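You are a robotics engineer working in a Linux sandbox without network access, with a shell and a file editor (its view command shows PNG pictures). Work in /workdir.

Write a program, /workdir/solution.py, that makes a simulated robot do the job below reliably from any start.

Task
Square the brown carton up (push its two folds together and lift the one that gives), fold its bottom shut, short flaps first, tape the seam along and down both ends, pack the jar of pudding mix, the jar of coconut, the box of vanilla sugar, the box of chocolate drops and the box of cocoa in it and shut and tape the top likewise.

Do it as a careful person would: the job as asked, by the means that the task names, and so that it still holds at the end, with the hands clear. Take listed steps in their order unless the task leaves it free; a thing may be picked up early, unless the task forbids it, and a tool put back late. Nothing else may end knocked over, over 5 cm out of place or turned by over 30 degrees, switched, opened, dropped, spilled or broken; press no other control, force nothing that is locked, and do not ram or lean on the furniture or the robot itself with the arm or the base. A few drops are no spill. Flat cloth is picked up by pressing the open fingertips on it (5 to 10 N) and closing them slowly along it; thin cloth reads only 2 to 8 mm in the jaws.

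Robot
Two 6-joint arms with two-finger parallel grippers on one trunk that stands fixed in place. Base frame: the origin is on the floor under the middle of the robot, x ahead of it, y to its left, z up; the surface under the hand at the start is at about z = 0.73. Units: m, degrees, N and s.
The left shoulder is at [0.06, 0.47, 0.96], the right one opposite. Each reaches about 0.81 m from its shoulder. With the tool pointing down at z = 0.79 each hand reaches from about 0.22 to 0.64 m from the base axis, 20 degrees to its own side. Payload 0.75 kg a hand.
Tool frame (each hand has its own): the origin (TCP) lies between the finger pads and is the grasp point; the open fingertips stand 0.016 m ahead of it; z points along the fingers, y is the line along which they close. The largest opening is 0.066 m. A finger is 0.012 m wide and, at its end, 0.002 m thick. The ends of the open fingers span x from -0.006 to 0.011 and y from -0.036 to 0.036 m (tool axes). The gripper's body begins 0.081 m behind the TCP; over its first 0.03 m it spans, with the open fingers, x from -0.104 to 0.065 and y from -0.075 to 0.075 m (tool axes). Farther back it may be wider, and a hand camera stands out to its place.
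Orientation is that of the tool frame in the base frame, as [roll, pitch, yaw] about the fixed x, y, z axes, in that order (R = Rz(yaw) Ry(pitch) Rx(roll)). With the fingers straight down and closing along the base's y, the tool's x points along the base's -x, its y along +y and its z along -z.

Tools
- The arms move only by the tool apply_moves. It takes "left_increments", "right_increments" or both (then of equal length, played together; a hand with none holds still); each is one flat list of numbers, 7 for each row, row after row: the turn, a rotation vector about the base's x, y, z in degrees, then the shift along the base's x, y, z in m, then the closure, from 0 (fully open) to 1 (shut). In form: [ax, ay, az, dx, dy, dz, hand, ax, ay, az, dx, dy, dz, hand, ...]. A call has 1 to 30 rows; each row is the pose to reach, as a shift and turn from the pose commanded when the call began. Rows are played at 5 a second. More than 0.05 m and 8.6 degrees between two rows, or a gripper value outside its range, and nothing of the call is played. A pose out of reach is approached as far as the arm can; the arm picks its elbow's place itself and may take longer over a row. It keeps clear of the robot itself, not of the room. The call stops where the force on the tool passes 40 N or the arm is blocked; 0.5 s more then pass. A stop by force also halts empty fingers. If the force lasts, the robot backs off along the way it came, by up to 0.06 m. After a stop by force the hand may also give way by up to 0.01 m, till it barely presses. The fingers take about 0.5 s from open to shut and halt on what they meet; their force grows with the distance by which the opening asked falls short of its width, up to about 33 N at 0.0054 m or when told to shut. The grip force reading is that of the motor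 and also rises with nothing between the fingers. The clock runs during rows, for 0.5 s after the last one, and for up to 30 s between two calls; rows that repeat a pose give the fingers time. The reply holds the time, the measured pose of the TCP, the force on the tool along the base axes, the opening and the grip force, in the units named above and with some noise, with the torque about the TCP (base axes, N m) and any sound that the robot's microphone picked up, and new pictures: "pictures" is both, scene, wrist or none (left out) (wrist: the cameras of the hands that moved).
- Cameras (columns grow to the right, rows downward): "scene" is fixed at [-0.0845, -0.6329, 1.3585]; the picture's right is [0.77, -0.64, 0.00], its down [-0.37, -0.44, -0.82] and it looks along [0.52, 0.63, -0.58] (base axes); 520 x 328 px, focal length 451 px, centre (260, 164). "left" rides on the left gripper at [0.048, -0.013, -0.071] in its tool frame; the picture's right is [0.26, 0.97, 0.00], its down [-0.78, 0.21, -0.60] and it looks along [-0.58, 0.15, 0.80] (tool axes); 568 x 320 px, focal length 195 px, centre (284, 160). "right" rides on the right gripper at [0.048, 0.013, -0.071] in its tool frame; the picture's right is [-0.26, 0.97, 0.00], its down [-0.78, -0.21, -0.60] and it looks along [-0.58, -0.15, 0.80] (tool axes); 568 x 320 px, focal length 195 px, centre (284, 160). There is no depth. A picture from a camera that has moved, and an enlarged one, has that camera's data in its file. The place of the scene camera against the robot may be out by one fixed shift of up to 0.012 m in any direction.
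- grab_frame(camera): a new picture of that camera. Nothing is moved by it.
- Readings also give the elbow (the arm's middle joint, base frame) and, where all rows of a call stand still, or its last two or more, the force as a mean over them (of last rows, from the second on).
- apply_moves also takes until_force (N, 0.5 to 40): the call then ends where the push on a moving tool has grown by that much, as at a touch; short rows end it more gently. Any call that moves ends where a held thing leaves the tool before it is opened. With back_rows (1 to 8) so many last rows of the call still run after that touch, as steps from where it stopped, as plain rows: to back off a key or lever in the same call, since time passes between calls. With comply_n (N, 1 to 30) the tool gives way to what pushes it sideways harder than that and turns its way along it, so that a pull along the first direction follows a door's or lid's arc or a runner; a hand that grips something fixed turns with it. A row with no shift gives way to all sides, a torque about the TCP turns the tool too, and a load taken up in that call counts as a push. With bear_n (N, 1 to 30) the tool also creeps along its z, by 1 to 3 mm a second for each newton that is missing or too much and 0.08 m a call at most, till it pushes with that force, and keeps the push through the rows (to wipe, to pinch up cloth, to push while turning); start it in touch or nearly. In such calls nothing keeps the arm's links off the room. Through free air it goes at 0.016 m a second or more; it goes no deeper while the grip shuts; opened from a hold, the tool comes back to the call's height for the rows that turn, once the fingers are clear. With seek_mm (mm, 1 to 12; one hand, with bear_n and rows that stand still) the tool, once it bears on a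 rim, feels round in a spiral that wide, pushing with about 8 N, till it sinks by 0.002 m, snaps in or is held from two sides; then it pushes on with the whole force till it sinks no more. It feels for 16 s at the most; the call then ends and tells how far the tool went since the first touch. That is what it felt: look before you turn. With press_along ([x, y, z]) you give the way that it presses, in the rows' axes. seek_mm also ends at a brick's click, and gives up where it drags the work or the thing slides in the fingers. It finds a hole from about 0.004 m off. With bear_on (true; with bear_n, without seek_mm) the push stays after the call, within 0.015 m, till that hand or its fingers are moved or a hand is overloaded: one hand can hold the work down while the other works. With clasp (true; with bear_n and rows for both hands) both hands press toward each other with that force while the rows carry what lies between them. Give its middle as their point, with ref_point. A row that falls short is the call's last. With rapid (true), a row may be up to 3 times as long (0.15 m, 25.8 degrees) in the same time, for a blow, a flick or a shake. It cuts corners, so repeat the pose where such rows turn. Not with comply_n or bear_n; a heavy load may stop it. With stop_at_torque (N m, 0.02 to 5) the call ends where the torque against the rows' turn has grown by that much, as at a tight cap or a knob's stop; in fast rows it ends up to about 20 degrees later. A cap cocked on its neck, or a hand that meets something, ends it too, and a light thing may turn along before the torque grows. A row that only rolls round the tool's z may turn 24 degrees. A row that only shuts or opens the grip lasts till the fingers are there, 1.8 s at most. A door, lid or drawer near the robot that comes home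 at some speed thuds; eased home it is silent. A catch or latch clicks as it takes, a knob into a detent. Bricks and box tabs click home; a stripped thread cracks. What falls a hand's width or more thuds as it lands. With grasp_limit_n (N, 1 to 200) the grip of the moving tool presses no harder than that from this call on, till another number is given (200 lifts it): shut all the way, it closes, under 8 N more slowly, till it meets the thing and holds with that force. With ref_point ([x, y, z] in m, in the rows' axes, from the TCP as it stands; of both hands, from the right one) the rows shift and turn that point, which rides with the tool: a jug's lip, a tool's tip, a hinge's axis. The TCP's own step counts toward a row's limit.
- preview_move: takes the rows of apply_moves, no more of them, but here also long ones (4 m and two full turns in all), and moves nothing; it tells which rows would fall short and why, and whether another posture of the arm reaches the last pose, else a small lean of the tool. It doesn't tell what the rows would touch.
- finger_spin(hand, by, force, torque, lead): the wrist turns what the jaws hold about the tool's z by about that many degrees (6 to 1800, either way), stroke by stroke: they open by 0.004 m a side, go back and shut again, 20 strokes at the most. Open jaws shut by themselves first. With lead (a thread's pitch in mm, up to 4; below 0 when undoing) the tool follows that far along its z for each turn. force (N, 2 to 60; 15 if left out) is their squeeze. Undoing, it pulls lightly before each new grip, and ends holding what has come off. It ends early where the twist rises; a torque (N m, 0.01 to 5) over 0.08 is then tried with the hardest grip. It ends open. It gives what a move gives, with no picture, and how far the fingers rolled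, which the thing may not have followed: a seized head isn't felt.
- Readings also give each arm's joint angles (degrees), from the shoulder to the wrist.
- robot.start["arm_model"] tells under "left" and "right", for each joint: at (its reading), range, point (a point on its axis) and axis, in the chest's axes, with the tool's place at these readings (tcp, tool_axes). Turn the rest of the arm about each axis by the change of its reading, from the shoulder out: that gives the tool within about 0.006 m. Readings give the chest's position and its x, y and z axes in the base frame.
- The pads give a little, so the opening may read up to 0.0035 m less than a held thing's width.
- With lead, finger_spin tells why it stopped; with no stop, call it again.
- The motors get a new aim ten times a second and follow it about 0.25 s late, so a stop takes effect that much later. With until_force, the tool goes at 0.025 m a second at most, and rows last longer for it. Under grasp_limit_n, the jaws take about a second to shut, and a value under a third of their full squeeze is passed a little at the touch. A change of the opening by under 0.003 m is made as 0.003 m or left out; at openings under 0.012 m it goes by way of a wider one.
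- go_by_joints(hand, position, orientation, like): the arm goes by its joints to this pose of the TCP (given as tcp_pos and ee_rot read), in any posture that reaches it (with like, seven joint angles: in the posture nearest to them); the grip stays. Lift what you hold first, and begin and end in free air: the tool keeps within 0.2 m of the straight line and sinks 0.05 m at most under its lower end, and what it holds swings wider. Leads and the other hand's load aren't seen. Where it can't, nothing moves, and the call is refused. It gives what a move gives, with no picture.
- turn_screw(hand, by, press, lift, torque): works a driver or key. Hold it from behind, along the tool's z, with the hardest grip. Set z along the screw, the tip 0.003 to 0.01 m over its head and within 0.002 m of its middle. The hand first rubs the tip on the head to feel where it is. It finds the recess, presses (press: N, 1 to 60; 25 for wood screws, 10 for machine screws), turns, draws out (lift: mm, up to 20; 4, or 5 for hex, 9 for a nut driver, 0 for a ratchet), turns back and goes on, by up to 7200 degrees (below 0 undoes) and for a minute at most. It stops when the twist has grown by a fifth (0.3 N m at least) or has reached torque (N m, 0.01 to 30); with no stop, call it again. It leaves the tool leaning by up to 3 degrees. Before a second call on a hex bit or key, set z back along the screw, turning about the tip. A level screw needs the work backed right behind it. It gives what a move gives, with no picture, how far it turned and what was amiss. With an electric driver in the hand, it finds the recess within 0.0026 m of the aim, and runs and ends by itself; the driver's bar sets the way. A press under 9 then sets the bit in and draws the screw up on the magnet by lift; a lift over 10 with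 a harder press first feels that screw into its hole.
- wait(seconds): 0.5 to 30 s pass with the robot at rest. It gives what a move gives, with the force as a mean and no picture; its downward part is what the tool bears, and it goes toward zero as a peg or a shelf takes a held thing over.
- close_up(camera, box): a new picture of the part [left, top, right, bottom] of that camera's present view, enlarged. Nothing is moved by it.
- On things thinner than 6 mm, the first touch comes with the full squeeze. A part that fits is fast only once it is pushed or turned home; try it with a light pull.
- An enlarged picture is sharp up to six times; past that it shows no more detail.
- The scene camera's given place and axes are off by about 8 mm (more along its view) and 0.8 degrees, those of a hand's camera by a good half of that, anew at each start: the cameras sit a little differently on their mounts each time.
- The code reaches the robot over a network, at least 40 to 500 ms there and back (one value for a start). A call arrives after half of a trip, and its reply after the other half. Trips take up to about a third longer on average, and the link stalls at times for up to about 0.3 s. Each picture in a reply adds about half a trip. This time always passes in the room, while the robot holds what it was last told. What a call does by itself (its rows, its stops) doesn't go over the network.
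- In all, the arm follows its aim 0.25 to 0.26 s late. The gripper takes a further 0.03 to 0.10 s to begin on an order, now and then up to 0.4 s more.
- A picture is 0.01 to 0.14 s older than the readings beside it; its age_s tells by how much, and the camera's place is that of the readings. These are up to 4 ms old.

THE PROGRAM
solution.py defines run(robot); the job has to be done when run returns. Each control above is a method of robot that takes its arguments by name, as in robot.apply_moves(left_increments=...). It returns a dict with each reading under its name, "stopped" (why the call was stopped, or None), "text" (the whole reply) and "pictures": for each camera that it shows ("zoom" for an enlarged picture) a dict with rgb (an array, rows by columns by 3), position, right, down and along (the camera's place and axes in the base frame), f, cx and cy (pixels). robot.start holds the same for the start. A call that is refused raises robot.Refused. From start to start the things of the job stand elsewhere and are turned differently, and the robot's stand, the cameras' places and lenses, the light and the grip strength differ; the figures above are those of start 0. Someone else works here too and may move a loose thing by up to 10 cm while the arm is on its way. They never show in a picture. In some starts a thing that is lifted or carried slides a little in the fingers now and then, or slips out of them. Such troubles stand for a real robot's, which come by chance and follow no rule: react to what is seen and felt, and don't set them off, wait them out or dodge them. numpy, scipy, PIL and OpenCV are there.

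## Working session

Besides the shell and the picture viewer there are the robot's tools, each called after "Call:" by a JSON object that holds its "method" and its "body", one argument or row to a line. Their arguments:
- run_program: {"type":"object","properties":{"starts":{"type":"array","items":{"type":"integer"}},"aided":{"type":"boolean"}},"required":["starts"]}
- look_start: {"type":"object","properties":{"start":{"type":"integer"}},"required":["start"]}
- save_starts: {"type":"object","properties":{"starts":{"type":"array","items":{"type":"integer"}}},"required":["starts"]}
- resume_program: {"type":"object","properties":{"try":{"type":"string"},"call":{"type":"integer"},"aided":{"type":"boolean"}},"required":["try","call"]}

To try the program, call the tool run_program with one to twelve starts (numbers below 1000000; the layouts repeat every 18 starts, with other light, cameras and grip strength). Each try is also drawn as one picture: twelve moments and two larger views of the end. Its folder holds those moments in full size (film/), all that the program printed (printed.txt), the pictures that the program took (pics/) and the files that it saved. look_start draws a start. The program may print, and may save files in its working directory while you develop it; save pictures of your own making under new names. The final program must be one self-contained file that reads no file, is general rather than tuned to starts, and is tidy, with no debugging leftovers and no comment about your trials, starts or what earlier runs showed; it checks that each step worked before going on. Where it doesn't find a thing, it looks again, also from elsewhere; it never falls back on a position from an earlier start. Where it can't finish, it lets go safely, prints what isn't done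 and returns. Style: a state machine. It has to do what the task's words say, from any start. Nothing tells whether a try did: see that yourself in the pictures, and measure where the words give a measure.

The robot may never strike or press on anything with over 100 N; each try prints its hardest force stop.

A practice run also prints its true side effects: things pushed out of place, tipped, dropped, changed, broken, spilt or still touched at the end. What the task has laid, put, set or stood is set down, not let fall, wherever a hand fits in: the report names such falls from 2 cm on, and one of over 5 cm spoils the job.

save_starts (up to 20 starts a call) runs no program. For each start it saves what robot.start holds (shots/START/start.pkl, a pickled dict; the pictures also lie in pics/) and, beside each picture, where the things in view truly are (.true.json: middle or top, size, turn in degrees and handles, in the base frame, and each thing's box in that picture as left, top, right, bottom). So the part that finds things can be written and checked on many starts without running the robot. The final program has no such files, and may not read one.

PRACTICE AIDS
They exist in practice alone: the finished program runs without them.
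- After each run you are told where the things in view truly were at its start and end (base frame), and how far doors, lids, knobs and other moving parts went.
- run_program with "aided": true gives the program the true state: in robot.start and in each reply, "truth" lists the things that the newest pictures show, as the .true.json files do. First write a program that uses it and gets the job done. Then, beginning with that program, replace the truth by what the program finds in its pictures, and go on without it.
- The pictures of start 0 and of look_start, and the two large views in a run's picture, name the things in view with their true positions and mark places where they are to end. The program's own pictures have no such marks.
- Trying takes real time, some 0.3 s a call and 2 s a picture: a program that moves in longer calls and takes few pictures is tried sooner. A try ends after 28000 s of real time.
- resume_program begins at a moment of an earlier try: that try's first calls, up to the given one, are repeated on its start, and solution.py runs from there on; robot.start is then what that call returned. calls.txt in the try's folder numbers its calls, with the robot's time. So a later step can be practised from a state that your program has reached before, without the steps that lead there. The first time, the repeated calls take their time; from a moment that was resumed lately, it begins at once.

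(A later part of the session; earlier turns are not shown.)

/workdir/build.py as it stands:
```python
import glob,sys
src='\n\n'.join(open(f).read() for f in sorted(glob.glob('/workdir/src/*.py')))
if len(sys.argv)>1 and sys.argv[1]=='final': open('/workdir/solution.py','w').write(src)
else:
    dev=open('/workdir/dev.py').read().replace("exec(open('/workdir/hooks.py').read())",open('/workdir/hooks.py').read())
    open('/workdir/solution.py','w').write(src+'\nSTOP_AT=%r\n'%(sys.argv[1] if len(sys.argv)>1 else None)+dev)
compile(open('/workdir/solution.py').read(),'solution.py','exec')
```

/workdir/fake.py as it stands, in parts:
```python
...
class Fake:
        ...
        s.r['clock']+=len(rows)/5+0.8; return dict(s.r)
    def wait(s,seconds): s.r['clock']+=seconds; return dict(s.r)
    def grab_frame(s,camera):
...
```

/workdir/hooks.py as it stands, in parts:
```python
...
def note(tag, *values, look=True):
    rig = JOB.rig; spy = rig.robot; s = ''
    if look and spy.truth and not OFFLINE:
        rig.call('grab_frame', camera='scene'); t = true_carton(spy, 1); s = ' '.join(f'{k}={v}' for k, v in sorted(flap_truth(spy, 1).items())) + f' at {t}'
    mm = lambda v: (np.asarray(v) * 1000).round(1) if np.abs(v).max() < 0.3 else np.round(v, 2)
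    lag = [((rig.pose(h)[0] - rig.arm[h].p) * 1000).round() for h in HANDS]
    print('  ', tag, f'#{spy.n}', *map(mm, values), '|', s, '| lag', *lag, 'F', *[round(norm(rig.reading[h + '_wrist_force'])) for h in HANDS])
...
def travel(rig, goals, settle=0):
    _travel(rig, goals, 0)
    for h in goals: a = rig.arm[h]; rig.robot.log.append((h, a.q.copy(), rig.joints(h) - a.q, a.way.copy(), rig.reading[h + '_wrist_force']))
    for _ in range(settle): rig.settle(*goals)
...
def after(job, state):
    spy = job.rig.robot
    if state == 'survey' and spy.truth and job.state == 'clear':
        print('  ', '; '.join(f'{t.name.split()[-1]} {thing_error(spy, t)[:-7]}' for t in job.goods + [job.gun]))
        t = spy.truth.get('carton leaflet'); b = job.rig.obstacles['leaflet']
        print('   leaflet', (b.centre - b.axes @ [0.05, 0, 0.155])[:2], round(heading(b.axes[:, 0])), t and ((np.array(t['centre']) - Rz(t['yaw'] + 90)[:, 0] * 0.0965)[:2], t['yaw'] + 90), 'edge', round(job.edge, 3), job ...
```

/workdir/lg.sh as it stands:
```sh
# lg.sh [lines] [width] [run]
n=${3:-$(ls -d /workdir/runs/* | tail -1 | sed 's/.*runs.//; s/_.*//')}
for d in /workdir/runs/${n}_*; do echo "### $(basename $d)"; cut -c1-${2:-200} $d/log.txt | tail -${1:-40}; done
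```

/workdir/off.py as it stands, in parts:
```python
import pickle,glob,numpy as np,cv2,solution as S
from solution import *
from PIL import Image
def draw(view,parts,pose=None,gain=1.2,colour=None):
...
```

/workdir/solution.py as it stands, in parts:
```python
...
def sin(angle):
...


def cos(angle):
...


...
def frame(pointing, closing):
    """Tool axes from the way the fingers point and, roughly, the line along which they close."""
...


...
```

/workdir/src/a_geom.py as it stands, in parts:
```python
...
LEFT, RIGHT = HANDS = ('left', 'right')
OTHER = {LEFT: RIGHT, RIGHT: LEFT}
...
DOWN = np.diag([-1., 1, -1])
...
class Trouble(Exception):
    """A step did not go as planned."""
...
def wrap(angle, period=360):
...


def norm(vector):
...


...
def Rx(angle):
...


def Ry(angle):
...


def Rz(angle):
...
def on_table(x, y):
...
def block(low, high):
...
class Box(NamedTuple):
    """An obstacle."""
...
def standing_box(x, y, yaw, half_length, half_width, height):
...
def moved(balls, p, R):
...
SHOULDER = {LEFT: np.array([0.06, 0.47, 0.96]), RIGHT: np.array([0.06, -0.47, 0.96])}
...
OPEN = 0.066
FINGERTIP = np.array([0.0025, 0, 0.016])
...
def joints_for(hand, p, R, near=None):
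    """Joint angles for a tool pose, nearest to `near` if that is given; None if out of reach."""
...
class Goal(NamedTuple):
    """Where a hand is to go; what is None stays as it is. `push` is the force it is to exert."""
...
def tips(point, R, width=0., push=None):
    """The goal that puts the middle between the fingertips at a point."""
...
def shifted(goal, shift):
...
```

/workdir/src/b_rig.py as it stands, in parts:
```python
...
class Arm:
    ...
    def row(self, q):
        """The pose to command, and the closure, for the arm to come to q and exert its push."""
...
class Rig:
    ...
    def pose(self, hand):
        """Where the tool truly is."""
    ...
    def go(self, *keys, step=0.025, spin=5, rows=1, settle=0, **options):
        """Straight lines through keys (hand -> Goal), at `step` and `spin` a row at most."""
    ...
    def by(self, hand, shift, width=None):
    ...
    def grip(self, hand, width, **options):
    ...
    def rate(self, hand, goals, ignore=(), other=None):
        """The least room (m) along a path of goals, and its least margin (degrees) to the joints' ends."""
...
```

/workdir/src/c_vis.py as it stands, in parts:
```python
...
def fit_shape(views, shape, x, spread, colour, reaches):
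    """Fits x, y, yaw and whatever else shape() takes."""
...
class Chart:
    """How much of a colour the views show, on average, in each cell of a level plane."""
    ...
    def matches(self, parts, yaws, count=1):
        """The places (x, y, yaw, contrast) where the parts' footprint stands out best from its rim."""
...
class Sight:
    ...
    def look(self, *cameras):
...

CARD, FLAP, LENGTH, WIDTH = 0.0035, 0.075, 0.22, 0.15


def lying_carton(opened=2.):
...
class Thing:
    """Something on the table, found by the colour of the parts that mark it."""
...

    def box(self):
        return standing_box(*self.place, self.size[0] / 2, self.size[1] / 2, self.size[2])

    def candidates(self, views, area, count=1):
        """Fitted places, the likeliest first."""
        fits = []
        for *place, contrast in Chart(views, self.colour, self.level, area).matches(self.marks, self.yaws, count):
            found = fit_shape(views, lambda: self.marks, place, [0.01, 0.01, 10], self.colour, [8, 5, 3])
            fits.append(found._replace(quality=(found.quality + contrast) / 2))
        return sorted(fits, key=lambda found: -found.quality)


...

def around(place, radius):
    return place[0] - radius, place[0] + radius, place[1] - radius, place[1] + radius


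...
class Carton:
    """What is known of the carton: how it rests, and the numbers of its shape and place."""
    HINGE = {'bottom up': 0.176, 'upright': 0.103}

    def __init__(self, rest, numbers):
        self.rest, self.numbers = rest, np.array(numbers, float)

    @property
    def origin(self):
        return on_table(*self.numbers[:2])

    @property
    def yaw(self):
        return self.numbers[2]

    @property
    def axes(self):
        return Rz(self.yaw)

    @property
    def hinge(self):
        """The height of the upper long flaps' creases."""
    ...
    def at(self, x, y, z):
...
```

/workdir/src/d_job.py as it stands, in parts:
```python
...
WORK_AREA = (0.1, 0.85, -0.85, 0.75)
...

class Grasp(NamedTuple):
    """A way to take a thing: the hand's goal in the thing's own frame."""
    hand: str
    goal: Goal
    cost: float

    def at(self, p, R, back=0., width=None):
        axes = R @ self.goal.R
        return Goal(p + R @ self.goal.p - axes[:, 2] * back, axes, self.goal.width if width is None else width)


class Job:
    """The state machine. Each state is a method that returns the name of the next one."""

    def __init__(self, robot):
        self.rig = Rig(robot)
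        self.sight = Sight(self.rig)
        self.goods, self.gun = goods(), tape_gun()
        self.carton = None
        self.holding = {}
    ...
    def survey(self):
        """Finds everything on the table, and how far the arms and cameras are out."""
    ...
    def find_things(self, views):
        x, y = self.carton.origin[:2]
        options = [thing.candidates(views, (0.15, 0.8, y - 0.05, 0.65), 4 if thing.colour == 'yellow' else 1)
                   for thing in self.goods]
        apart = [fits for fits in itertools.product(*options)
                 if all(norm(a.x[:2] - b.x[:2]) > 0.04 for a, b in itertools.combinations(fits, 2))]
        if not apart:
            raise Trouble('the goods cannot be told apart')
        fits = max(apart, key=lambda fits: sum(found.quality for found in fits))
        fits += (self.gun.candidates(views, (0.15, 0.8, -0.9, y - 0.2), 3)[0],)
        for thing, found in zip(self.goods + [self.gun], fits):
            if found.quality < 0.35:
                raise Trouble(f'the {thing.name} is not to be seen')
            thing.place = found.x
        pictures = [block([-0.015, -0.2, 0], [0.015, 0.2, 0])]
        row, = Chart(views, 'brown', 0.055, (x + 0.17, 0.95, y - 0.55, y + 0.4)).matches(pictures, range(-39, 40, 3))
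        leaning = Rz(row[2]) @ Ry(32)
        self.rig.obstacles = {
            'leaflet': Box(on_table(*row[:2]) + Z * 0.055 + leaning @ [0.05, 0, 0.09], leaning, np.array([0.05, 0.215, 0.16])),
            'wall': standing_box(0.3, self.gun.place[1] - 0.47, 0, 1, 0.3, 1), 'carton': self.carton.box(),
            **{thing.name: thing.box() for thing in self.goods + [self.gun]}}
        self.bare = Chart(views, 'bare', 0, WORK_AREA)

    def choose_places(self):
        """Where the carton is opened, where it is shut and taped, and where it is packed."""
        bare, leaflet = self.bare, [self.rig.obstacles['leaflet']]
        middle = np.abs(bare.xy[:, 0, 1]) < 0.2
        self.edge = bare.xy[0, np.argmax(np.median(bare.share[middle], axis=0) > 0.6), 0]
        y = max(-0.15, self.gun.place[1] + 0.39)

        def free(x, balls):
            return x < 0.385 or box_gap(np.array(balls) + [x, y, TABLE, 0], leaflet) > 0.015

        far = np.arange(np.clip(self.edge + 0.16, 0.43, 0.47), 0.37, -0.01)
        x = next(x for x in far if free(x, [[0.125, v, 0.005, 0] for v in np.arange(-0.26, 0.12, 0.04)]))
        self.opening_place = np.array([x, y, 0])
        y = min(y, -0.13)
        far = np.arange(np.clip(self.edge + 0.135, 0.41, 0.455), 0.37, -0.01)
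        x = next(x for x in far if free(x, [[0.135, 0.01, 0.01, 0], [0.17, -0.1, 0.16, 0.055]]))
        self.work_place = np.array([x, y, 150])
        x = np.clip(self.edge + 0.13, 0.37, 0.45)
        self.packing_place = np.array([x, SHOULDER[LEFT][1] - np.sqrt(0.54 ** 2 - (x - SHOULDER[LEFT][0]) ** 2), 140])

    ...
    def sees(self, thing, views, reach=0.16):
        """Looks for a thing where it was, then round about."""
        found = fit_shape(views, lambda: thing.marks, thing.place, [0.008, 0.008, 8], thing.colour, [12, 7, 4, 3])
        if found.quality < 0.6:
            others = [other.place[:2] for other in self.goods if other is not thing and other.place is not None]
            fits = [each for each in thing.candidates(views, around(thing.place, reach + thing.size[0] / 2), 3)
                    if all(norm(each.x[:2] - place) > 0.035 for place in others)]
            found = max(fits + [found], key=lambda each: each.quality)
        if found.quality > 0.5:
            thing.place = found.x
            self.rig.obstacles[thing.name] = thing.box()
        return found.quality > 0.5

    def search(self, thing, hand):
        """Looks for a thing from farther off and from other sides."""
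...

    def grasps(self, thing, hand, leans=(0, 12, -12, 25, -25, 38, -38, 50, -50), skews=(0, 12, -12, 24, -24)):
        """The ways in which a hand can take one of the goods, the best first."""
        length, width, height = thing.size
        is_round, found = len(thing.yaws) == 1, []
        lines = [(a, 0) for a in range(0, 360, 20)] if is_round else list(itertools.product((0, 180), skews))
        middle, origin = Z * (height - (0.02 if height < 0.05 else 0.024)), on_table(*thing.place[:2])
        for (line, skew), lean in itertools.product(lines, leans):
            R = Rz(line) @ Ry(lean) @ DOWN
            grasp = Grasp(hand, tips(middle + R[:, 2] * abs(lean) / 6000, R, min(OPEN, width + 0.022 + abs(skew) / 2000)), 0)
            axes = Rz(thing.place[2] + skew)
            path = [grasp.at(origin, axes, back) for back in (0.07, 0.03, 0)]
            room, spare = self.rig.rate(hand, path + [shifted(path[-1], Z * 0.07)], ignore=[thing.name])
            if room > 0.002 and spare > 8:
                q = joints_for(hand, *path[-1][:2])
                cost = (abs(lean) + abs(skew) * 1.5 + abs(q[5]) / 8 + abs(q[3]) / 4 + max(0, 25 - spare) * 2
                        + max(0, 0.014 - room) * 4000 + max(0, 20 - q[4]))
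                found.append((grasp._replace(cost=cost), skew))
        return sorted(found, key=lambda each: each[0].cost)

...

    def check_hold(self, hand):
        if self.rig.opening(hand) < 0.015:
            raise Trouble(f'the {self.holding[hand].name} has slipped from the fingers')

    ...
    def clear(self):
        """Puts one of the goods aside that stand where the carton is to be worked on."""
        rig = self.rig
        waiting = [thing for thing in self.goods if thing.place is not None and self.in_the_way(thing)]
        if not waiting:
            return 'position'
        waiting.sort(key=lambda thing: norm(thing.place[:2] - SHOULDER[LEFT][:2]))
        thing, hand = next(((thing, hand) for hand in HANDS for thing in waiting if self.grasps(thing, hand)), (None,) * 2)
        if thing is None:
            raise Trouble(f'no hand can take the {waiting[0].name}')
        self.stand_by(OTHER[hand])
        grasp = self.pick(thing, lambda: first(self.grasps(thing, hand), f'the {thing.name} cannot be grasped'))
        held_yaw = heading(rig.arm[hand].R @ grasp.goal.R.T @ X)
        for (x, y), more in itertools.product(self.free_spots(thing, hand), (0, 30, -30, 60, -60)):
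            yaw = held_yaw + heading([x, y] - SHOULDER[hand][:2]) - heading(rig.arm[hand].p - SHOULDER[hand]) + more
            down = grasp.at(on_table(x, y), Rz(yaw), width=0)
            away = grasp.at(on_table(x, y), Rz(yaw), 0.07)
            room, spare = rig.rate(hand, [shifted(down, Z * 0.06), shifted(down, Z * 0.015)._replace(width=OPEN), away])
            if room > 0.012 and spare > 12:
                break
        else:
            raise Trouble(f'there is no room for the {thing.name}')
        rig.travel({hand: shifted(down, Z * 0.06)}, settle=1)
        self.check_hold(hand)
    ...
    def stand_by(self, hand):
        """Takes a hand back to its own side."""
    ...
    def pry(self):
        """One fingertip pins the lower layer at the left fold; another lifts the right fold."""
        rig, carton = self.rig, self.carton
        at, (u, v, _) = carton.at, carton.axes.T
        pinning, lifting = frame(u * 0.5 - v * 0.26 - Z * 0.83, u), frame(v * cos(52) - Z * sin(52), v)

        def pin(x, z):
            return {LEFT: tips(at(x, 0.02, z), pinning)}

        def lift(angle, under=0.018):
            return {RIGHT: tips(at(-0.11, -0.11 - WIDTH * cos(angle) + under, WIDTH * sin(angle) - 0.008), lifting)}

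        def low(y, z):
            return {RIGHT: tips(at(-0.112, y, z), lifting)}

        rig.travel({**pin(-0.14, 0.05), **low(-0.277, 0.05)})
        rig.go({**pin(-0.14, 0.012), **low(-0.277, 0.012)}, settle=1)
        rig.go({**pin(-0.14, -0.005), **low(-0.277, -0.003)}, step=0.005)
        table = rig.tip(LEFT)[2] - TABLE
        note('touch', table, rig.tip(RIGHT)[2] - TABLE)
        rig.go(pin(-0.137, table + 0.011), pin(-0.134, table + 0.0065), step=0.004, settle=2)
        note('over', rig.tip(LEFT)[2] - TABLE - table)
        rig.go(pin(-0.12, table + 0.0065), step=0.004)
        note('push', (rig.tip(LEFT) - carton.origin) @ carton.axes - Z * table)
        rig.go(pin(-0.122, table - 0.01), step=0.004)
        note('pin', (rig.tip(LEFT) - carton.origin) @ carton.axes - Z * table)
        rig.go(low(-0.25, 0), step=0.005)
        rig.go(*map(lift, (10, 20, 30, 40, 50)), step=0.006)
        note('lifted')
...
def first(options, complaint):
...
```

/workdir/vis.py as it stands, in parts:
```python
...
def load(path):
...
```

View /workdir/view/m.png

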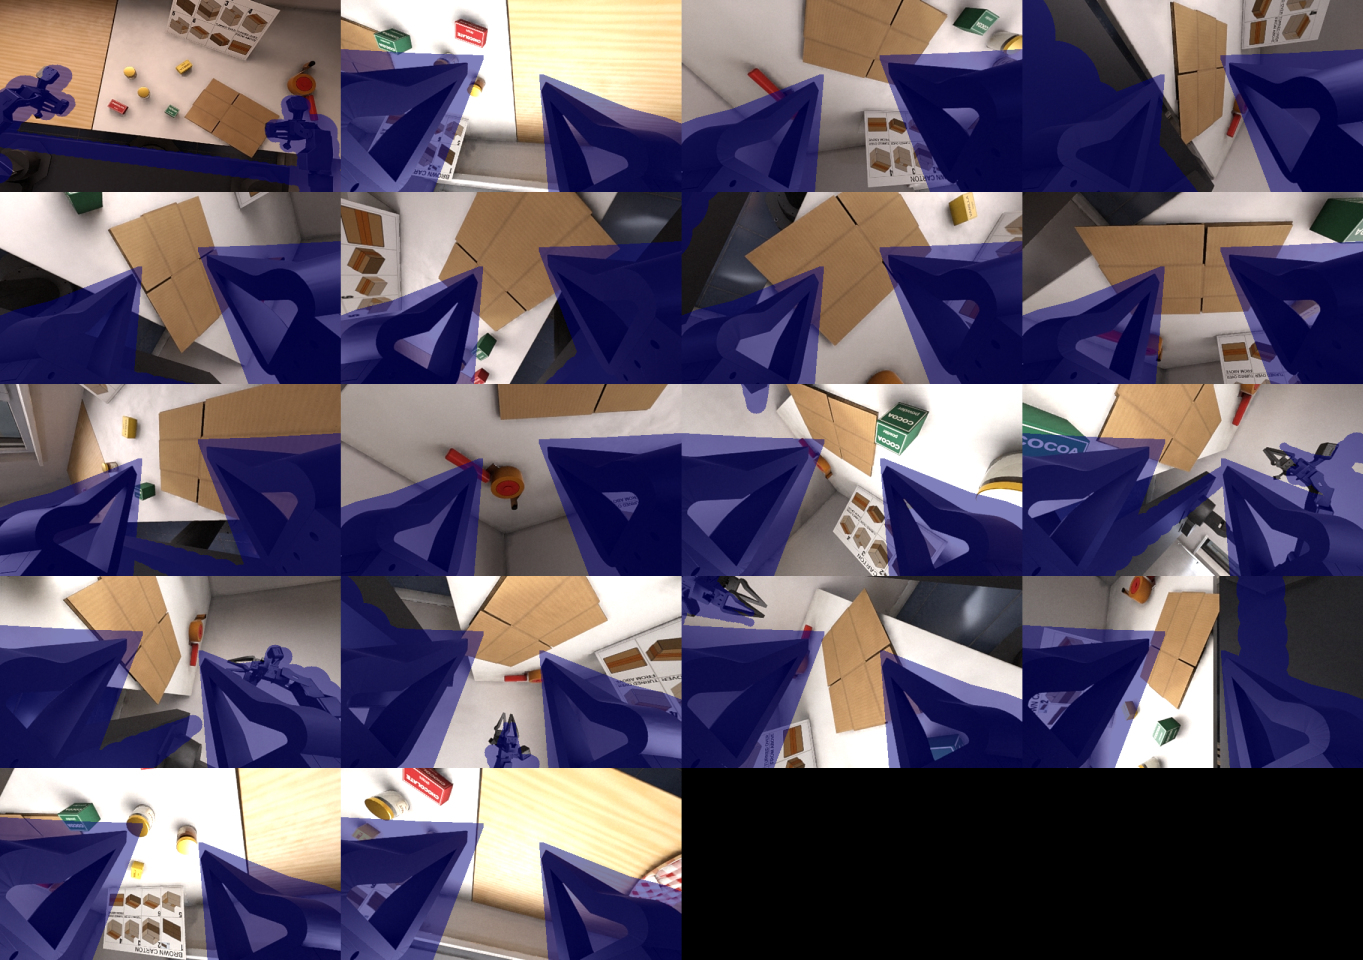

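View /workdir/view/a.png

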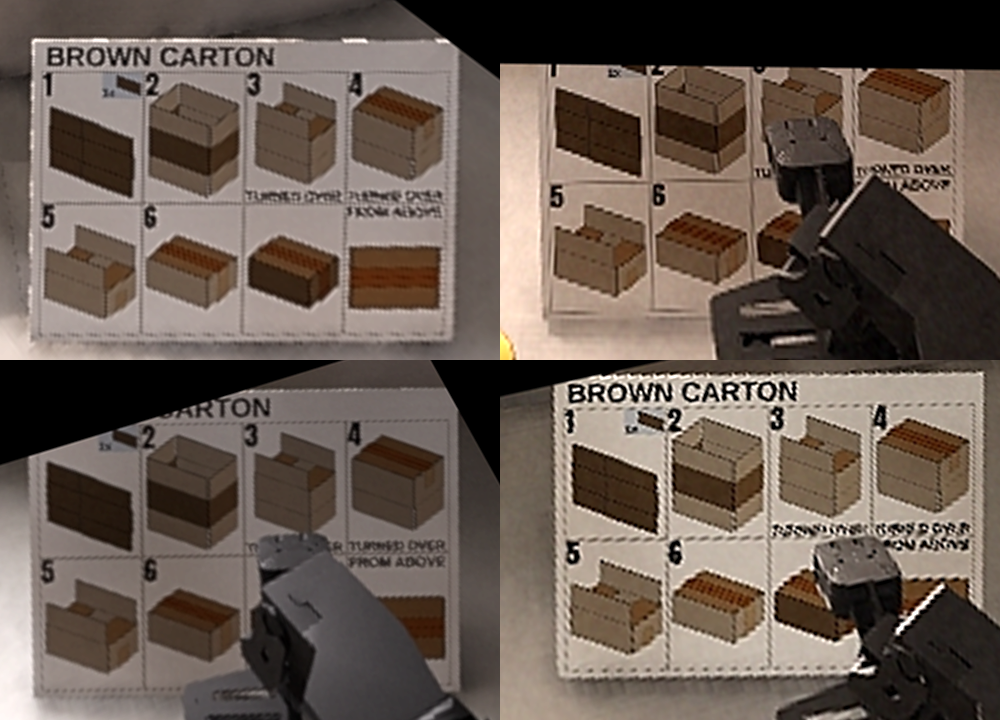

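```bash
cd /workdir && python - <<'E'
import re
s=open('src/c_vis.py').read()
s=s.replace('''def around(place, radius):''','''def leaflet():
    """Leaning back from its foot, and marked by its last two pictures."""
    pictures = ([(-0.004, 0.085), (-0.039, 0.106), (-0.094, 0.085), (-0.091, 0.053), (-0.059, 0.033), (-0.006, 0.057)],
                [(-0.105, 0.097), (-0.195, 0.097), (-0.195, 0.035), (-0.105, 0.035)])
    marks = [np.array([[0, y, z] for y, z in outline]) @ Ry(LEAFLET_LEAN).T for outline in pictures]
    return Thing('leaflet', 'brown', (0.19, 0.42, 0.265), marks, 0.057, range(-40, 41, 5))


def around(place, radius):''')
s=s.replace("CARD, FLAP, LENGTH, WIDTH = 0.0035, 0.075, 0.22, 0.15\n","CARD, FLAP, LENGTH, WIDTH = 0.0035, 0.075, 0.22, 0.15\nLEAFLET_LEAN = 32\n")
s=s.replace("""        for *place, contrast in Chart(views, self.colour, self.level, area).matches(self.marks, self.yaws, count):
            found = fit_shape(views, lambda: self.marks, place, [0.01, 0.01, 10], self.colour, [8, 5, 3])""","""        for *place, contrast in Chart(views, self.colour, self.level, area).matches(self.marks, self.yaws, count):
            found = fit_shape(views, lambda: self.marks, place, [0.01, 0.01, 10], self.colour, [12, 8, 5, 3])""")
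open('src/c_vis.py','w').write(s)
s=open('src/d_job.py').read()
a=s.index("        pictures = [block([-0.015"); b=s.index("        self.rig.obstacles = {\n            'leaflet'")
s=s[:a]+"""        foot = leaflet().candidates(views, (x + 0.17, 0.95, y - 0.6, y + 0.4), 5)[0].x
        leaning = Rz(foot[2]) @ Ry(LEAFLET_LEAN)
"""+s[b:]
s=s.replace("Box(on_table(*row[:2]) + Z * 0.055 + leaning @ [0.05, 0, 0.09], leaning, np.array([0.05, 0.215, 0.16]))","Box(on_table(*foot[:2]) + leaning @ [0.05, 0, 0.15], leaning, np.array([0.05, 0.215, 0.16]))")
s=s.replace("""        middle = np.abs(bare.xy[:, 0, 1]) < 0.2
        self.edge = bare.xy[0, np.argmax(np.median(bare.share[middle], axis=0) > 0.6), 0]
""","""        ahead, rows = bare.xy[0, :, 0], np.median(bare.share[np.abs(bare.xy[:, 0, 1] + 0.2) < 0.4], axis=0)
        self.edge = ahead[(ahead < 0.34) & (rows < 0.6)].max(initial=0.12)
""")
s=s.replace("bare, leaflet = self.bare, [self.rig.obstacles['leaflet']]","bare, behind = self.bare, [self.rig.obstacles['leaflet']]").replace("TABLE, 0], leaflet) > 0.015","TABLE, 0], behind) > 0.015")
open('src/d_job.py','w').write(s)
s=open('hooks.py').read()
s=s.replace("b.axes @ [0.05, 0, 0.155]","b.axes @ [0.05, 0, 0.15]")
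open('hooks.py','w').write(s)
s=open('fake.py').read()
s=s.replace("    def wait(s","""    def go_by_joints(s,hand,position,orientation,like): return dict(s.r)
    def wait(s""")
open('fake.py','w').write(s)
E
cat > t23.py <<'E'
from off import *
views,c,err,truth,log=pickle.load(open('runs/067_start7/survey.pkl','rb'))
x,y=c[:2] if not hasattr(c,'numbers') else c.numbers[:2]
for f in leaflet().candidates(views,(x+0.17,0.95,y-0.6,y+0.4),5): print(f)
ch=Chart(views,'bare',0,WORK_AREA); print(np.median(ch.share[np.abs(ch.xy[:,0,1]+0.2)<0.4],axis=0)[:62].round(2))
E
python build.py && python t23.py && python t18.py
```

```text
Fit(x=array([  0.765,  -0.215, -14.533]), quality=np.float64(0.5734935011128959), doubt=array([0.002, 0.001, 1.002]))
Fit(x=array([  0.787,  -0.217, -22.751]), quality=np.float64(0.5628251856879184), doubt=array([0.003, 0.001, 1.356]))
Fit(x=array([  0.805,  -0.221, -28.844]), quality=np.float64(0.4924129136505618), doubt=array([0.004, 0.001, 1.542]))
Fit(x=array([ 0.731, -0.218, -0.277]), quality=np.float64(0.4070813950055685), doubt=array([0.005, 0.001, 2.218]))
Fit(x=array([  0.823,  -0.119, -25.848]), quality=np.float64(0.39091457364781534), doubt=array([0.005, 0.002, 1.775]))
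[0.   0.   0.   0.   0.   0.   0.   0.   0.   0.   0.17 0.2  0.2  0.22 0.33 0.61 0.58 0.54 0.54 0.53 0.55 0.54 0.5  0.51 0.48 0.45 0.43 0.45 0.45 0.46 0.46 0.44 0.31 0.31 0.31 0.35 0.   0.74 1.
 1.   1.   1.   1.   1.   1.   1.   1.   1.   1.   1.   1.   1.   1.   1.   1.   1.   1.   1.   1.   1.   1.   1.  ]
   drops [ 9. -2.] 0.7; sugar [10. -6.] 2.0; jar [ 7. -3.] 0.0; cocoa [10. -3.] -0.3; jar [ 9. -1.] 0.0; gun [ 8. -6.] -0.1
   leaflet [ 0.765 -0.215] -15 None edge 0.244 [ 0.43 -0.15  0.  ] [  0.41  -0.15 150.  ] [  0.374   0.031 140.   ]
2.491236686706543
clear 22 0.7 [array([ 0.45,  0.3 , 90.55]), array([  0.63,  -0.12, 137.05]), array([0.56, 0.12, 0.12]), array([ 0.39, -0.09, 63.67]), array([ 0.46,  0.05, -0.63])]
clear 44 0.7 [array([ 0.45,  0.3 , 90.55]), array([  0.63,  -0.12, 137.05]), array([0.56, 0.12, 0.12]), array([ 0.39, -0.09, 63.67]), array([ 0.47,  0.44, 41.9 ])]
clear 66 0.5 [array([ 0.45,  0.3 , 90.55]), array([  0.63,  -0.12, 137.05]), array([0.33, 0.3 , 3.28]), array([ 0.39, -0.09, 63.67]), array([ 0.47,  0.44, 41.9 ])]
clear 92 0.4 [array([ 0.45,  0.3 , 90.55]), array([  0.63,  -0.12, 137.05]), array([0.33, 0.3 , 3.28]), array([  0.45,   0.56, 160.45]), array([ 0.47,  0.44, 41.9 ])]
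clear: no hand can take the box of vanilla sugar
clear 96 0.0 [array([ 0.45,  0.3 , 90.55]), array([  0.63,  -0.12, 137.05]), array([0.33, 0.3 , 3.28]), array([  0.45,   0.56, 160.45]), array([ 0.47,  0.44, 41.9 ])]
clear: no hand can take the box of vanilla sugar
clear 96 0.0 [array([ 0.45,  0.3 , 90.55]), array([  0.63,  -0.12, 137.05]), array([0.33, 0.3 , 3.28]), array([  0.45,   0.56, 160.45]), array([ 0.47,  0.44, 41.9 ])]
clear: no hand can take the box of vanilla sugar
clear 96 0.0 [array([ 0.45,  0.3 , 90.55]), array([  0.63,  -0.12, 137.05]), array([0.33, 0.3 , 3.28]), array([  0.45,   0.56, 160.45]), array([ 0.47,  0.44, 41.9 ])]
clear: no hand can take the box of vanilla sugar
clear 96 0.0 [array([ 0.45,  0.3 , 90.55]), array([  0.63,  -0.12, 137.05]), array([0.33, 0.3 , 3.28]), array([  0.45,   0.56, 160.45]), array([ 0.47,  0.44, 41.9 ])]
clear: no hand can take the box of vanilla sugar
clear 96 0.0 [array([ 0.45,  0.3 , 90.55]), array([  0.63,  -0.12, 137.05]), array([0.33, 0.3 , 3.28]), array([  0.45,   0.56, 160.45]), array([ 0.47,  0.44, 41.9 ])]
```

```bash
cd /workdir && python - <<'E'
s=open('src/c_vis.py').read()
s=s.replace('''    """Leaning back from its foot, and marked by its last two pictures."""
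    pictures = (''','''    """Leaning back from its foot, and marked by its three darkest pictures."""
    pictures = ([(0.194, 0.235), (0.111, 0.201), (0.111, 0.145), (0.194, 0.183)],
                ''')
s=s.replace("""        fits = []
        for *place, contrast in Chart(views, self.colour, self.level, area).matches(self.marks, self.yaws, count):""","""        fits, level = [], [mark for mark in self.marks if mark[:, 2].min() < self.level]
        for *place, contrast in Chart(views, self.colour, self.level, area).matches(level, self.yaws, count):""")
open('src/c_vis.py','w').write(s)
s=open('src/d_job.py').read()
s=s.replace("(rows < 0.6)","(rows < 0.4)")
a=s.index("class Grasp("); b=s.index("class Job:")
s=s[:a]+'''class Grasp(NamedTuple):
    """A way to take a thing: the hand's goal in the thing's frame, and how askew the hand comes at it."""
    hand: str
    goal: Goal
    askew: np.ndarray = np.eye(3)
    cost: float = 0

    def holding(self, p, R, back=0., width=None):
        """The hand's goal when it holds the thing at that pose, or is drawn back from it."""
        axes = R @ self.goal.R
        return Goal(p + R @ self.goal.p - axes[:, 2] * back, axes, self.goal.width if width is None else width)

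    def taking(self, place, back=0., width=None):
        pivot, R = self.goal.p + self.goal.R @ FINGERTIP / 2, Rz(place[2])
        return self.holding(on_table(*place[:2]) + R @ (pivot - self.askew @ pivot), R @ self.askew, back, width)


'''+s[b:]
a=s.index("    def grasps("); b=s.index("    def check_hold")
s=s[:a]+'''    def grasps(self, thing, hand, leans=(0, 12, -12, 25, -25, 38, -38), skews=(0, 12, -12, 24, -24), tilts=(0,)):
        """The ways in which a hand can take one of the goods, the best first."""
        length, width, height = thing.size
        lines = itertools.product((0, 180), skews, tilts) if thing.turns else [(a, 0, 0) for a in range(0, 360, 20)]
        middle, found = Z * (height - (0.02 if height < 0.05 else 0.024)), []
        for (line, skew, tilt), lean in itertools.product(lines, leans):
            R, opening = Rz(line) @ Ry(lean) @ DOWN, min(OPEN, width + 0.022 + (abs(skew) + abs(tilt)) / 2000)
            grasp = Grasp(hand, tips(middle + R[:, 2] * abs(lean) / 6000, R, opening), Rz(skew) @ Rx(tilt))
            path = [grasp.taking(thing.place, back) for back in (0.07, 0.03, 0)]
            room, spare = self.rig.rate(hand, path + [shifted(path[-1], Z * 0.07)], ignore=[thing.name])
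            if room > 0.002 and spare > 8:
                q = joints_for(hand, *path[-1][:2])
                cost = (abs(lean) + abs(skew) * 1.5 + abs(tilt) * 2 + abs(q[5]) / 8 + abs(q[3]) / 4
                        + max(0, 25 - spare) * 2 + max(0, 0.014 - room) * 4000 + max(0, 20 - q[4]))
                found.append(grasp._replace(cost=cost))
        return sorted(found, key=lambda grasp: grasp.cost)

    def pick(self, thing, choose):
        """Takes a thing by the first grasp that choose() gives, after a last look from just over it."""
        rig = self.rig
        for _ in range(4):
            grasp, was = first(choose(), f'the {thing.name} cannot be grasped'), thing.place
            hand = grasp.hand
            rig.travel({hand: grasp.taking(was, 0.07, OPEN)}, settle=1)
            if not self.sees(thing, self.sight.look(hand)):
                self.search(thing, hand)
            elif norm(thing.place[:2] - was[:2]) < 0.012 and abs(thing.place[2] - was[2]) < 10:
                break
        else:
            raise Trouble(f'the {thing.name} does not stay where it is')
        rig.go({hand: grasp.taking(thing.place, 0.035)}, step=0.015, settle=1)
        rig.go({hand: grasp.taking(thing.place)}, step=0.012)
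        if norm(rig.pose(hand)[0] - rig.arm[hand].p) > 0.012 or abs(rig.grip(hand, 0) - thing.size[1]) > 0.009:
            rig.grip(hand, OPEN)
            raise Trouble(f'the {thing.name} is not in the fingers')
        note('grip', rig.opening(hand))
        del rig.obstacles[thing.name]
        balls = [[x * (thing.size[0] / 2 - 0.018), y * (thing.size[1] / 2 - 0.018), z, 0.02]
                 for x in (-1, 1) for y in (-1, 1) for z in (0.02, thing.size[2] - 0.02)]
        rig.arm[hand].load = moved(np.array(balls), -grasp.goal.p @ grasp.goal.R, grasp.goal.R.T)
        self.holding[hand] = thing
        rig.go(rig.by(hand, Z * 0.07), step=0.015)
        self.check_hold(hand)
        return grasp

'''+s[b:]
a=s.index("        waiting.sort(key"); b=s.index("        held_yaw = heading")
s=s[:a]+'''        waiting.sort(key=lambda thing: norm(thing.place[:2] - SHOULDER[LEFT][:2]))
        for tilts, hand, thing in itertools.product(((0,), (10, -10, 20, -20)), HANDS, waiting):
            if self.grasps(thing, hand, tilts=tilts):
                break
        self.stand_by(OTHER[hand])
        grasp = self.pick(thing, lambda: self.grasps(thing, hand, tilts=tilts))
'''+s[b:]
s=s.replace("grasp.at(on_table(x, y)","grasp.holding(on_table(x, y)")
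s=s.replace("""        if found.quality > 0.5:
            thing.place = found.x
""","""        if found.quality > 0.5:
            turned = wrap(found.x[2] - thing.place[2], len(thing.yaws) * thing.yaws.step) if thing.turns else 0
            thing.place = np.r_[found.x[:2], thing.place[2] + turned]
""")
open('src/d_job.py','w').write(s)
s=open('src/c_vis.py').read()
s=s.replace("""    def box(self):
        return standing_box(*self.place""","""    @property
    def turns(self):
        \"\"\"Whether its yaw matters.\"\"\"
        return len(self.yaws) > 1

    def box(self):
        return standing_box(*self.place""")
open('src/c_vis.py','w').write(s)
E
python build.py && python t23.py | head -3 && python t18.py | cut -c1-190
```

```text
Fit(x=array([  0.763,  -0.215, -13.368]), quality=np.float64(0.57201366389499), doubt=array([0.002, 0.001, 0.823]))
Fit(x=array([  0.781,  -0.217, -20.559]), quality=np.float64(0.5644514423407865), doubt=array([0.003, 0.001, 1.108]))
Fit(x=array([  0.799,  -0.22 , -26.655]), quality=np.float64(0.48707399202909085), doubt=array([0.003, 0.001, 1.245]))
   drops [ 9. -2.] 0.7; sugar [10. -6.] 2.0; jar [ 7. -3.] 0.0; cocoa [10. -3.] -0.3; jar [ 9. -1.] 0.0; gun [ 8. -6.] -0.1
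   leaflet [ 0.763 -0.215] -13 None edge 0.244 [ 0.43 -0.15  0.  ] [  0.41  -0.15 150.  ] [  0.374   0.031 140.   ]
2.589073657989502
   grip #7 0.0 |  | lag [0. 0. 0.] [-0. -0.  0.] F 2 1
clear 22 0.7 [array([ 0.45,  0.3 , 90.55]), array([  0.63,  -0.12, 137.05]), array([0.56, 0.12, 0.12]), array([ 0.39, -0.09, 63.67]), array([ 0.46,  0.05, -0.63])]
   grip #21 0.0 |  | lag [ 1. -1.  1.] [-0. -0.  0.] F 2 1
clear 44 0.7 [array([ 0.45,  0.3 , 90.55]), array([  0.63,  -0.12, 137.05]), array([0.56, 0.12, 0.12]), array([ 0.39, -0.09, 63.67]), array([ 0.47,  0.44, 41.9 ])]
   grip #35 0.0 |  | lag [ 1. -1.  1.] [-0. -0.  0.] F 2 1
clear 66 0.5 [array([ 0.45,  0.3 , 90.55]), array([  0.63,  -0.12, 137.05]), array([0.33, 0.3 , 3.28]), array([ 0.39, -0.09, 63.67]), array([ 0.47,  0.44, 41.9 ])]
   grip #49 0.0 |  | lag [ 0. -1.  1.] [-0. -0.  0.] F 2 1
clear 92 0.4 [array([ 0.45,  0.3 , 90.55]), array([  0.63,  -0.12, 137.05]), array([0.33, 0.3 , 3.28]), array([  0.45,   0.56, 160.44]), array([ 0.47,  0.44, 41.9 ])]
   grip #65 0.0 |  | lag [ 1. -0. 14.] [ 0. -2.  0.] F 2 1
clear 117 0.3 [array([ 0.45,  0.3 , 90.55]), array([  0.29,   0.12, 228.05]), array([0.33, 0.3 , 3.28]), array([  0.45,   0.56, 160.44]), array([ 0.47,  0.44, 41.9 ])]
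   grip #80 0.0 |  | lag [-1.  1. -1.] [-4. -0.  8.] F 2 1
clear 146 0.5 [array([ 0.45,  0.3 , 90.55]), array([  0.55,   0.36, -87.94]), array([0.33, 0.3 , 3.28]), array([  0.45,   0.56, 160.44]), array([ 0.47,  0.44, 41.9 ])]
clear 146 0.0 [array([ 0.45,  0.3 , 90.55]), array([  0.55,   0.36, -87.94]), array([0.33, 0.3 , 3.28]), array([  0.45,   0.56, 160.44]), array([ 0.47,  0.44, 41.9 ])]
position 167 0.1 
position 172 0.1 
   touch #105 -1.7 -2.7 |  | lag [ 2. -2.  3.] [ 3. -1.  0.] F 2 1
   over #108 9.1 |  | lag [ 0. -3.  3.] [ 3. -1.  0.] F 2 1
   push #109 [-118.6   18.2    8.5] |  | lag [ 1. -2.  2.] [ 3. -1.  0.] F 2 1
   pin #110 [-121.9   16.7   -7.1] |  | lag [ 0. -3.  3.] [ 3. -1.  0.] F 2 1
   lifted #112 |  | lag [ 0. -3.  3.] [ 2.  2. 10.] F 2 1
pry 203 0.1 
judge_opening 207 0.0 
   squeezed #124 |  | lag [-1. -5.  6.] [3. 2. 2.] F 2 1
squeeze 227 0.1 
judge_opening 231 0.1 
   bent #136 |  | lag [-3.  2.  8.] [2. 4. 3.] F 2 1
overbend 273 0.1 
judge_opening 278 0.1 
   merits #143 [-1099.    28. -1099. -1099. -1100.    28. -1100. -1100. -1102.    37. -1102. -1102. -1100. -1100. -1100. -1100.] |  | lag [-1.  2.  9.] [-2. -1. 11.] F 2 1
   pinch #149 47.0 |  | lag [-1.  2.  9.] [-1. -2. -1.] F 2 1
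   hanging #151 |  | lag [-1.  2.  9.] [-3.  1.  0.] F 2 1
stand 311 0.2 
fold_shorts 316 0.1 
```

Call:
{"method": "run_program", "body": {
  "starts": [7],
  "aided": true
}}

```text
start 7: the program ran to its end; ended at 293 s after 188 calls; force stops 0; side effects: none; picture: runs/068_start7/film.png
truly, at the start (base frame, m): jar of pudding mix middle [0.548, 0.126, 0.763], turned -38.0 degrees; brown carton inside top [0.38, -0.284, 0.808], turned -117.0 degrees; jar of coconut middle [0.451, 0.047, 0.763], turned 145.0 degrees; box of vanilla sugar middle [0.618, -0.118, 0.748], turned 135.0 degrees; box of chocolate drops middle [0.367, 0.157, 0.749], turned -112.0 degrees; box of cocoa middle [0.375, -0.092, 0.761], turned -116.0 degrees; brown carton back wall middle [0.353, -0.438, 0.741], turned to 178.0 degrees (shut 90.0, open 0.0); brown carton back top flap middle [0.432, -0.478, 0.741], turned to 0.0 degrees (shut 90.0, open 0.0); brown carton back bottom flap middle [0.273, -0.398, 0.741], turned to 0.0 degrees (shut 90.0, open 0.0); brown carton front top flap middle [0.499, -0.344, 0.732], turned to 0.0 degrees (shut 90.0, open 0.0); brown carton left wall middle [0.435, -0.273, 0.738], turned to 2.0 degrees (shut 90.0, open 0.0); brown carton left top flap middle [0.511, -0.311, 0.738], turned to 0.0 degrees (shut 90.0, open 0.0); brown carton front bottom flap middle [0.34, -0.264, 0.732], turned to 0.0 degrees (shut 90.0, open 0.0); brown carton left bottom flap middle [0.359, -0.235, 0.738], turned to 0.0 degrees (shut 90.0, open 0.0); red tape gun middle [0.558, -0.69, 0.759], turned 13.0 degrees
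truly, at the end (base frame, m): brown carton middle [0.419, -0.147, 0.732], turned -90.0 degrees; jar of pudding mix middle [0.321, 0.305, 0.763], turned -35.0 degrees; brown carton inside top [0.374, -0.147, 0.808], turned -90.0 degrees; jar of coconut middle [0.459, 0.444, 0.763], turned -173.0 degrees; box of vanilla sugar middle [0.338, 0.42, 0.748], turned -71.0 degrees; box of chocolate drops middle [0.44, 0.305, 0.749], turned -90.0 degrees; box of cocoa middle [0.437, 0.566, 0.761], turned -38.0 degrees; brown carton right bottom flap middle [0.334, -0.332, 0.734], turned to 0.0 degrees (shut 90.0, open 0.0); brown carton back bottom flap middle [0.33, -0.297, 0.741], turned to 0.0 degrees (shut 90.0, open 0.0); brown carton back wall middle [0.419, -0.297, 0.741], turned to 178.0 degrees (shut 90.0, open 0.0); brown carton left bottom flap middle [0.334, -0.112, 0.738], turned to 0.0 degrees (shut 90.0, open 0.0); brown carton front bottom flap middle [0.33, -0.147, 0.732], turned to 0.1 degrees (shut 90.0, open 0.0); brown carton back top flap middle [0.508, -0.297, 0.741], turned to 0.0 degrees (shut 90.0, open 0.0); brown carton left wall middle [0.419, -0.112, 0.738], turned to 2.0 degrees (shut 90.0, open 0.0); brown carton left top flap middle [0.504, -0.112, 0.738], turned to 0.0 degrees (shut 90.0, open 0.0); brown carton front top flap middle [0.508, -0.147, 0.732], turned to 0.1 degrees (shut 90.0, open 0.0)
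truly, parts that move: brown carton back wall turns from 90 (shut) to 0 (open) degrees: 178 at the start, 178 to 178 on the way, 178 at the end; brown carton back top flap turns from 90 (shut) to 0 (open) degrees: 0 at the start, 0 to 0 on the way, 0 at the end; brown carton back bottom flap turns from 90 (shut) to 0 (open) degrees: 0 at the start, 0 to 0 on the way, 0 at the end; brown carton front top flap turns from 90 (shut) to 0 (open) degrees: 0 at the start, 0 to 0.1 on the way, 0.1 at the end; brown carton left wall turns from 90 (shut) to 0 (open) degrees: 2 at the start, 2 to 2 on the way, 2 at the end; brown carton left top flap turns from 90 (shut) to 0 (open) degrees: 0 at the start, 0 to 0 on the way, 0 at the end; brown carton front bottom flap turns from 90 (shut) to 0 (open) degrees: 0 at the start, 0 to 0.1 on the way, 0.1 at the end; brown carton left bottom flap turns from 90 (shut) to 0 (open) degrees: 0 at the start, 0 to 0 on the way, 0 at the end
```

```bash
cd /workdir && sh lg.sh 90 210
```

```text
### 068_start7
== survey call 1 t 1 real 1 cpu 1
calibration quality 0.82 L [-0.4 -0.4 -0.1  2.2 -3.2  0.6] [ 1.  4. -3.] R [-2.2 -0.1 -0.2  3.3 -0.7  0.7] [ 1. -0. -6.]
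   drops [11. -3.] 1.6; sugar [10. -8.] 3.5; jar [ 9. -3.] 0.0; cocoa [11. -4.] 0.2; jar [ 9. -4.] 0.0; gun [ 7. -6.] -0.1
   leaflet [ 0.787 -0.219] -23 None edge 0.244 [ 0.43 -0.15  0.  ] [  0.41  -0.15 150.  ] [  0.374   0.031 140.   ]
== clear call 37 t 76 real 90 cpu 6
   sees #40 box of chocolate drops True q 1.00/1 moved [ 1.  1. -2.] err [12. -2.] 0.1 tilt 0
   grip #45 44.3 | w=2.0 at [  0.42   -0.304 -26.591   0.112] | lag [-3.  2.  0.] [ 2. -2.  5.] F 12 1
== clear call 53 t 98 real 117 cpu 7
   sees #56 first jar True q 0.74/1 moved [3. 0. 0.] err [12. -3.] 0.0 tilt 0
   grip #61 52.6 | w=2.0 at [  0.42   -0.304 -26.591   0.112] | lag [1. 1. 3.] [ 2. -2.  5.] F 18 2
== clear call 69 t 119 real 149 cpu 7
   sees #72 second jar True q 0.81/1 moved [ 3. -0.  0.] err [12. -4.] 0.0 tilt 0
   grip #77 53.0 | w=2.0 at [  0.42   -0.304 -26.591   0.112] | lag [-1. -0.  1.] [ 2. -2.  5.] F 10 2
== clear call 85 t 140 real 171 cpu 8
   sees #88 box of cocoa True q 0.74/1 moved [-1. -1.  1.] err [10. -5.] 1.3 tilt 0
   grip #93 46.4 | w=2.0 at [  0.42   -0.304 -26.591   0.112] | lag [ 0. -1.  0.] [ 2. -2.  4.] F 5 1
== clear call 102 t 166 real 204 cpu 8
   sees #106 box of vanilla sugar True q 1.00/1 moved [ 2. -3. -3.] err [ 12. -10.] 0.2 tilt 0
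   grip #111 43.7 | w=2.0 at [  0.42   -0.304 -26.591   0.112] | lag [-0.  2. 17.] [2. 2. 5.] F 6 9
== clear call 119 t 192 real 239 cpu 9
   sees #123 box of vanilla sugar True q 0.80/1 moved [-1.  7. -3.] err [12. -2.] 0.6 tilt 0
   grip #128 38.4 | w=2.0 at [  0.42   -0.304 -26.57    0.067] | lag [-0.  3.  0.] [-2.  1.  7.] F 7 7
== clear call 136 t 219 real 277 cpu 9
== position call 137 t 220 real 278 cpu 9
   measured #141 True q 0.84/1 [ 0.428 -0.311] [-27.2   1.8] doubt [0.4 0.4] err [ 8.1 -6.6 -0.6] w=2.0
== position call 148 t 241 real 303 cpu 10
   measured #152 True q 0.76/1 [ 0.429 -0.153] [-0.5  2.1] doubt [0.4 0.4] err [ 9.8 -5.9 -0.6] w=2.0
== pry call 153 t 247 real 310 cpu 10
   SHORT call 155 left hand out of reach, approached as far as the arm can: row 1 (row 1: the arm would meet the robot's body; short by 0.018 m and 1.0 degrees)
pry: a pose was out of reach
== pry call 162 t 260 real 321 cpu 10
   SHORT call 163 left hand out of reach, approached as far as the arm can: row 4 (row 4: the arm would meet the robot's body; short by 0.011 m and 0.0 degrees)
pry: a pose was out of reach
== pry call 170 t 270 real 329 cpu 10
   SHORT call 171 left hand out of reach, approached as far as the arm can: row 4 (row 4: the arm would meet the robot's body; short by 0.011 m and 0.0 degrees)
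pry: a pose was out of reach
== pry call 176 t 278 real 336 cpu 10
   SHORT call 177 left hand out of reach, approached as far as the arm can: row 4 (row 4: the arm would meet the robot's body; short by 0.006 m and 0.0 degrees)
pry: a pose was out of reach
== pry call 182 t 286 real 342 cpu 10
   SHORT call 183 left hand out of reach, approached as far as the arm can: row 4 (row 4: the arm would meet the robot's body; short by 0.011 m and 0.0 degrees)
pry: a pose was out of reach
== END None call 188 t 293 real 348 cpu 10
```

```bash
cd /workdir && python - <<'E'
s=open('src/d_job.py').read()
a=s.index("        pinning, lifting = frame("); b=s.index("        def lift(angle")
s=s[:a]+'''        pinning, lifting = frame(-v * cos(52) - Z * sin(52), v) @ Ry(-17), frame(v * cos(52) - Z * sin(52), v)

        def pin(x, z):
            return {LEFT: tips(at(x - 0.0045, 0.02, z), pinning)}

'''+s[b:]
s=s.replace("table + 0.0065","table + 0.0055")
open('src/d_job.py','w').write(s)
E
python build.py && python - <<'E'
from solution import *
print((frame(-Y * cos(52) - Z * sin(52), Y) @ Ry(-17)).round(2))
E
```

```text
[[-0.96  0.    0.29]
 [-0.18  0.79 -0.59]
 [-0.23 -0.62 -0.75]]
```

Call:
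{"method": "resume_program", "body": {
  "try": "068_start7",
  "call": 153,
  "aided": true
}}

```text
start 7: the program ran to its end; ended at 537 s after 178 calls; force stops 0; side effects: none; picture: runs/069_start7/film.png
truly, at the start (base frame, m): jar of pudding mix middle [0.548, 0.126, 0.763], turned -38.0 degrees; brown carton inside top [0.38, -0.284, 0.808], turned -117.0 degrees; jar of coconut middle [0.451, 0.047, 0.763], turned 145.0 degrees; box of vanilla sugar middle [0.618, -0.118, 0.748], turned 135.0 degrees; box of chocolate drops middle [0.367, 0.157, 0.749], turned -112.0 degrees; box of cocoa middle [0.375, -0.092, 0.761], turned -116.0 degrees; brown carton back wall middle [0.353, -0.438, 0.741], turned to 178.0 degrees (shut 90.0, open 0.0); brown carton back top flap middle [0.432, -0.478, 0.741], turned to 0.0 degrees (shut 90.0, open 0.0); brown carton back bottom flap middle [0.273, -0.398, 0.741], turned to 0.0 degrees (shut 90.0, open 0.0); brown carton front top flap middle [0.499, -0.344, 0.732], turned to 0.0 degrees (shut 90.0, open 0.0); brown carton left wall middle [0.435, -0.273, 0.738], turned to 2.0 degrees (shut 90.0, open 0.0); brown carton left top flap middle [0.511, -0.311, 0.738], turned to 0.0 degrees (shut 90.0, open 0.0); brown carton front bottom flap middle [0.34, -0.264, 0.732], turned to 0.0 degrees (shut 90.0, open 0.0); brown carton left bottom flap middle [0.359, -0.235, 0.738], turned to 0.0 degrees (shut 90.0, open 0.0); red tape gun middle [0.558, -0.69, 0.759], turned 13.0 degrees
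truly, at the end (base frame, m): brown carton middle [0.429, -0.002, 0.732], turned -92.0 degrees; jar of pudding mix middle [0.321, 0.305, 0.763], turned -35.0 degrees; brown carton inside top [0.385, -0.001, 0.808], turned -92.0 degrees; jar of coconut middle [0.459, 0.444, 0.763], turned -173.0 degrees; box of vanilla sugar middle [0.338, 0.42, 0.748], turned -71.0 degrees; box of chocolate drops middle [0.44, 0.305, 0.749], turned -90.0 degrees; box of cocoa middle [0.437, 0.566, 0.761], turned -38.0 degrees; brown carton back bottom flap middle [0.336, -0.113, 0.833], turned to -0.9 degrees (shut 90.0, open 0.0); brown carton back wall middle [0.425, -0.117, 0.832], turned to 139.9 degrees (shut 90.0, open 0.0); brown carton left bottom flap middle [0.347, 0.055, 0.783], turned to 0.6 degrees (shut 90.0, open 0.0); brown carton right bottom flap middle [0.338, -0.167, 0.781], turned to 0.9 degrees (shut 90.0, open 0.0); brown carton left wall middle [0.431, 0.052, 0.784], turned to 40.1 degrees (shut 90.0, open 0.0); brown carton right wall middle [0.423, -0.171, 0.781], turned to 40.1 degrees (shut 90.0, open 0.0); brown carton back top flap middle [0.514, -0.12, 0.832], turned to 0.0 degrees (shut 90.0, open 0.0); brown carton left top flap middle [0.516, 0.048, 0.784], turned to -0.2 degrees (shut 90.0, open 0.0); brown carton front bottom flap middle [0.341, 0.001, 0.732], turned to 0.3 degrees (shut 90.0, open 0.0)
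truly, parts that move: brown carton back wall turns from 90 (shut) to 0 (open) degrees: 178 at the start, 91.4 to 178 on the way, 139.9 at the end; brown carton back top flap turns from 90 (shut) to 0 (open) degrees: 0 at the start, 0 to 0 on the way, 0 at the end; brown carton back bottom flap turns from 90 (shut) to 0 (open) degrees: 0 at the start, -1.3 to 0 on the way, -0.9 at the end; brown carton front top flap turns from 90 (shut) to 0 (open) degrees: 0 at the start, 0 to 0.8 on the way, 0.8 at the end; brown carton left wall turns from 90 (shut) to 0 (open) degrees: 2 at the start, 2 to 88.6 on the way, 40.1 at the end; brown carton left top flap turns from 90 (shut) to 0 (open) degrees: 0 at the start, -0.2 to 0 on the way, -0.2 at the end; brown carton front bottom flap turns from 90 (shut) to 0 (open) degrees: 0 at the start, -0.1 to 0.3 on the way, 0.3 at the end; brown carton left bottom flap turns from 90 (shut) to 0 (open) degrees: 0 at the start, 0 to 1.1 on the way, 0.6 at the end
```

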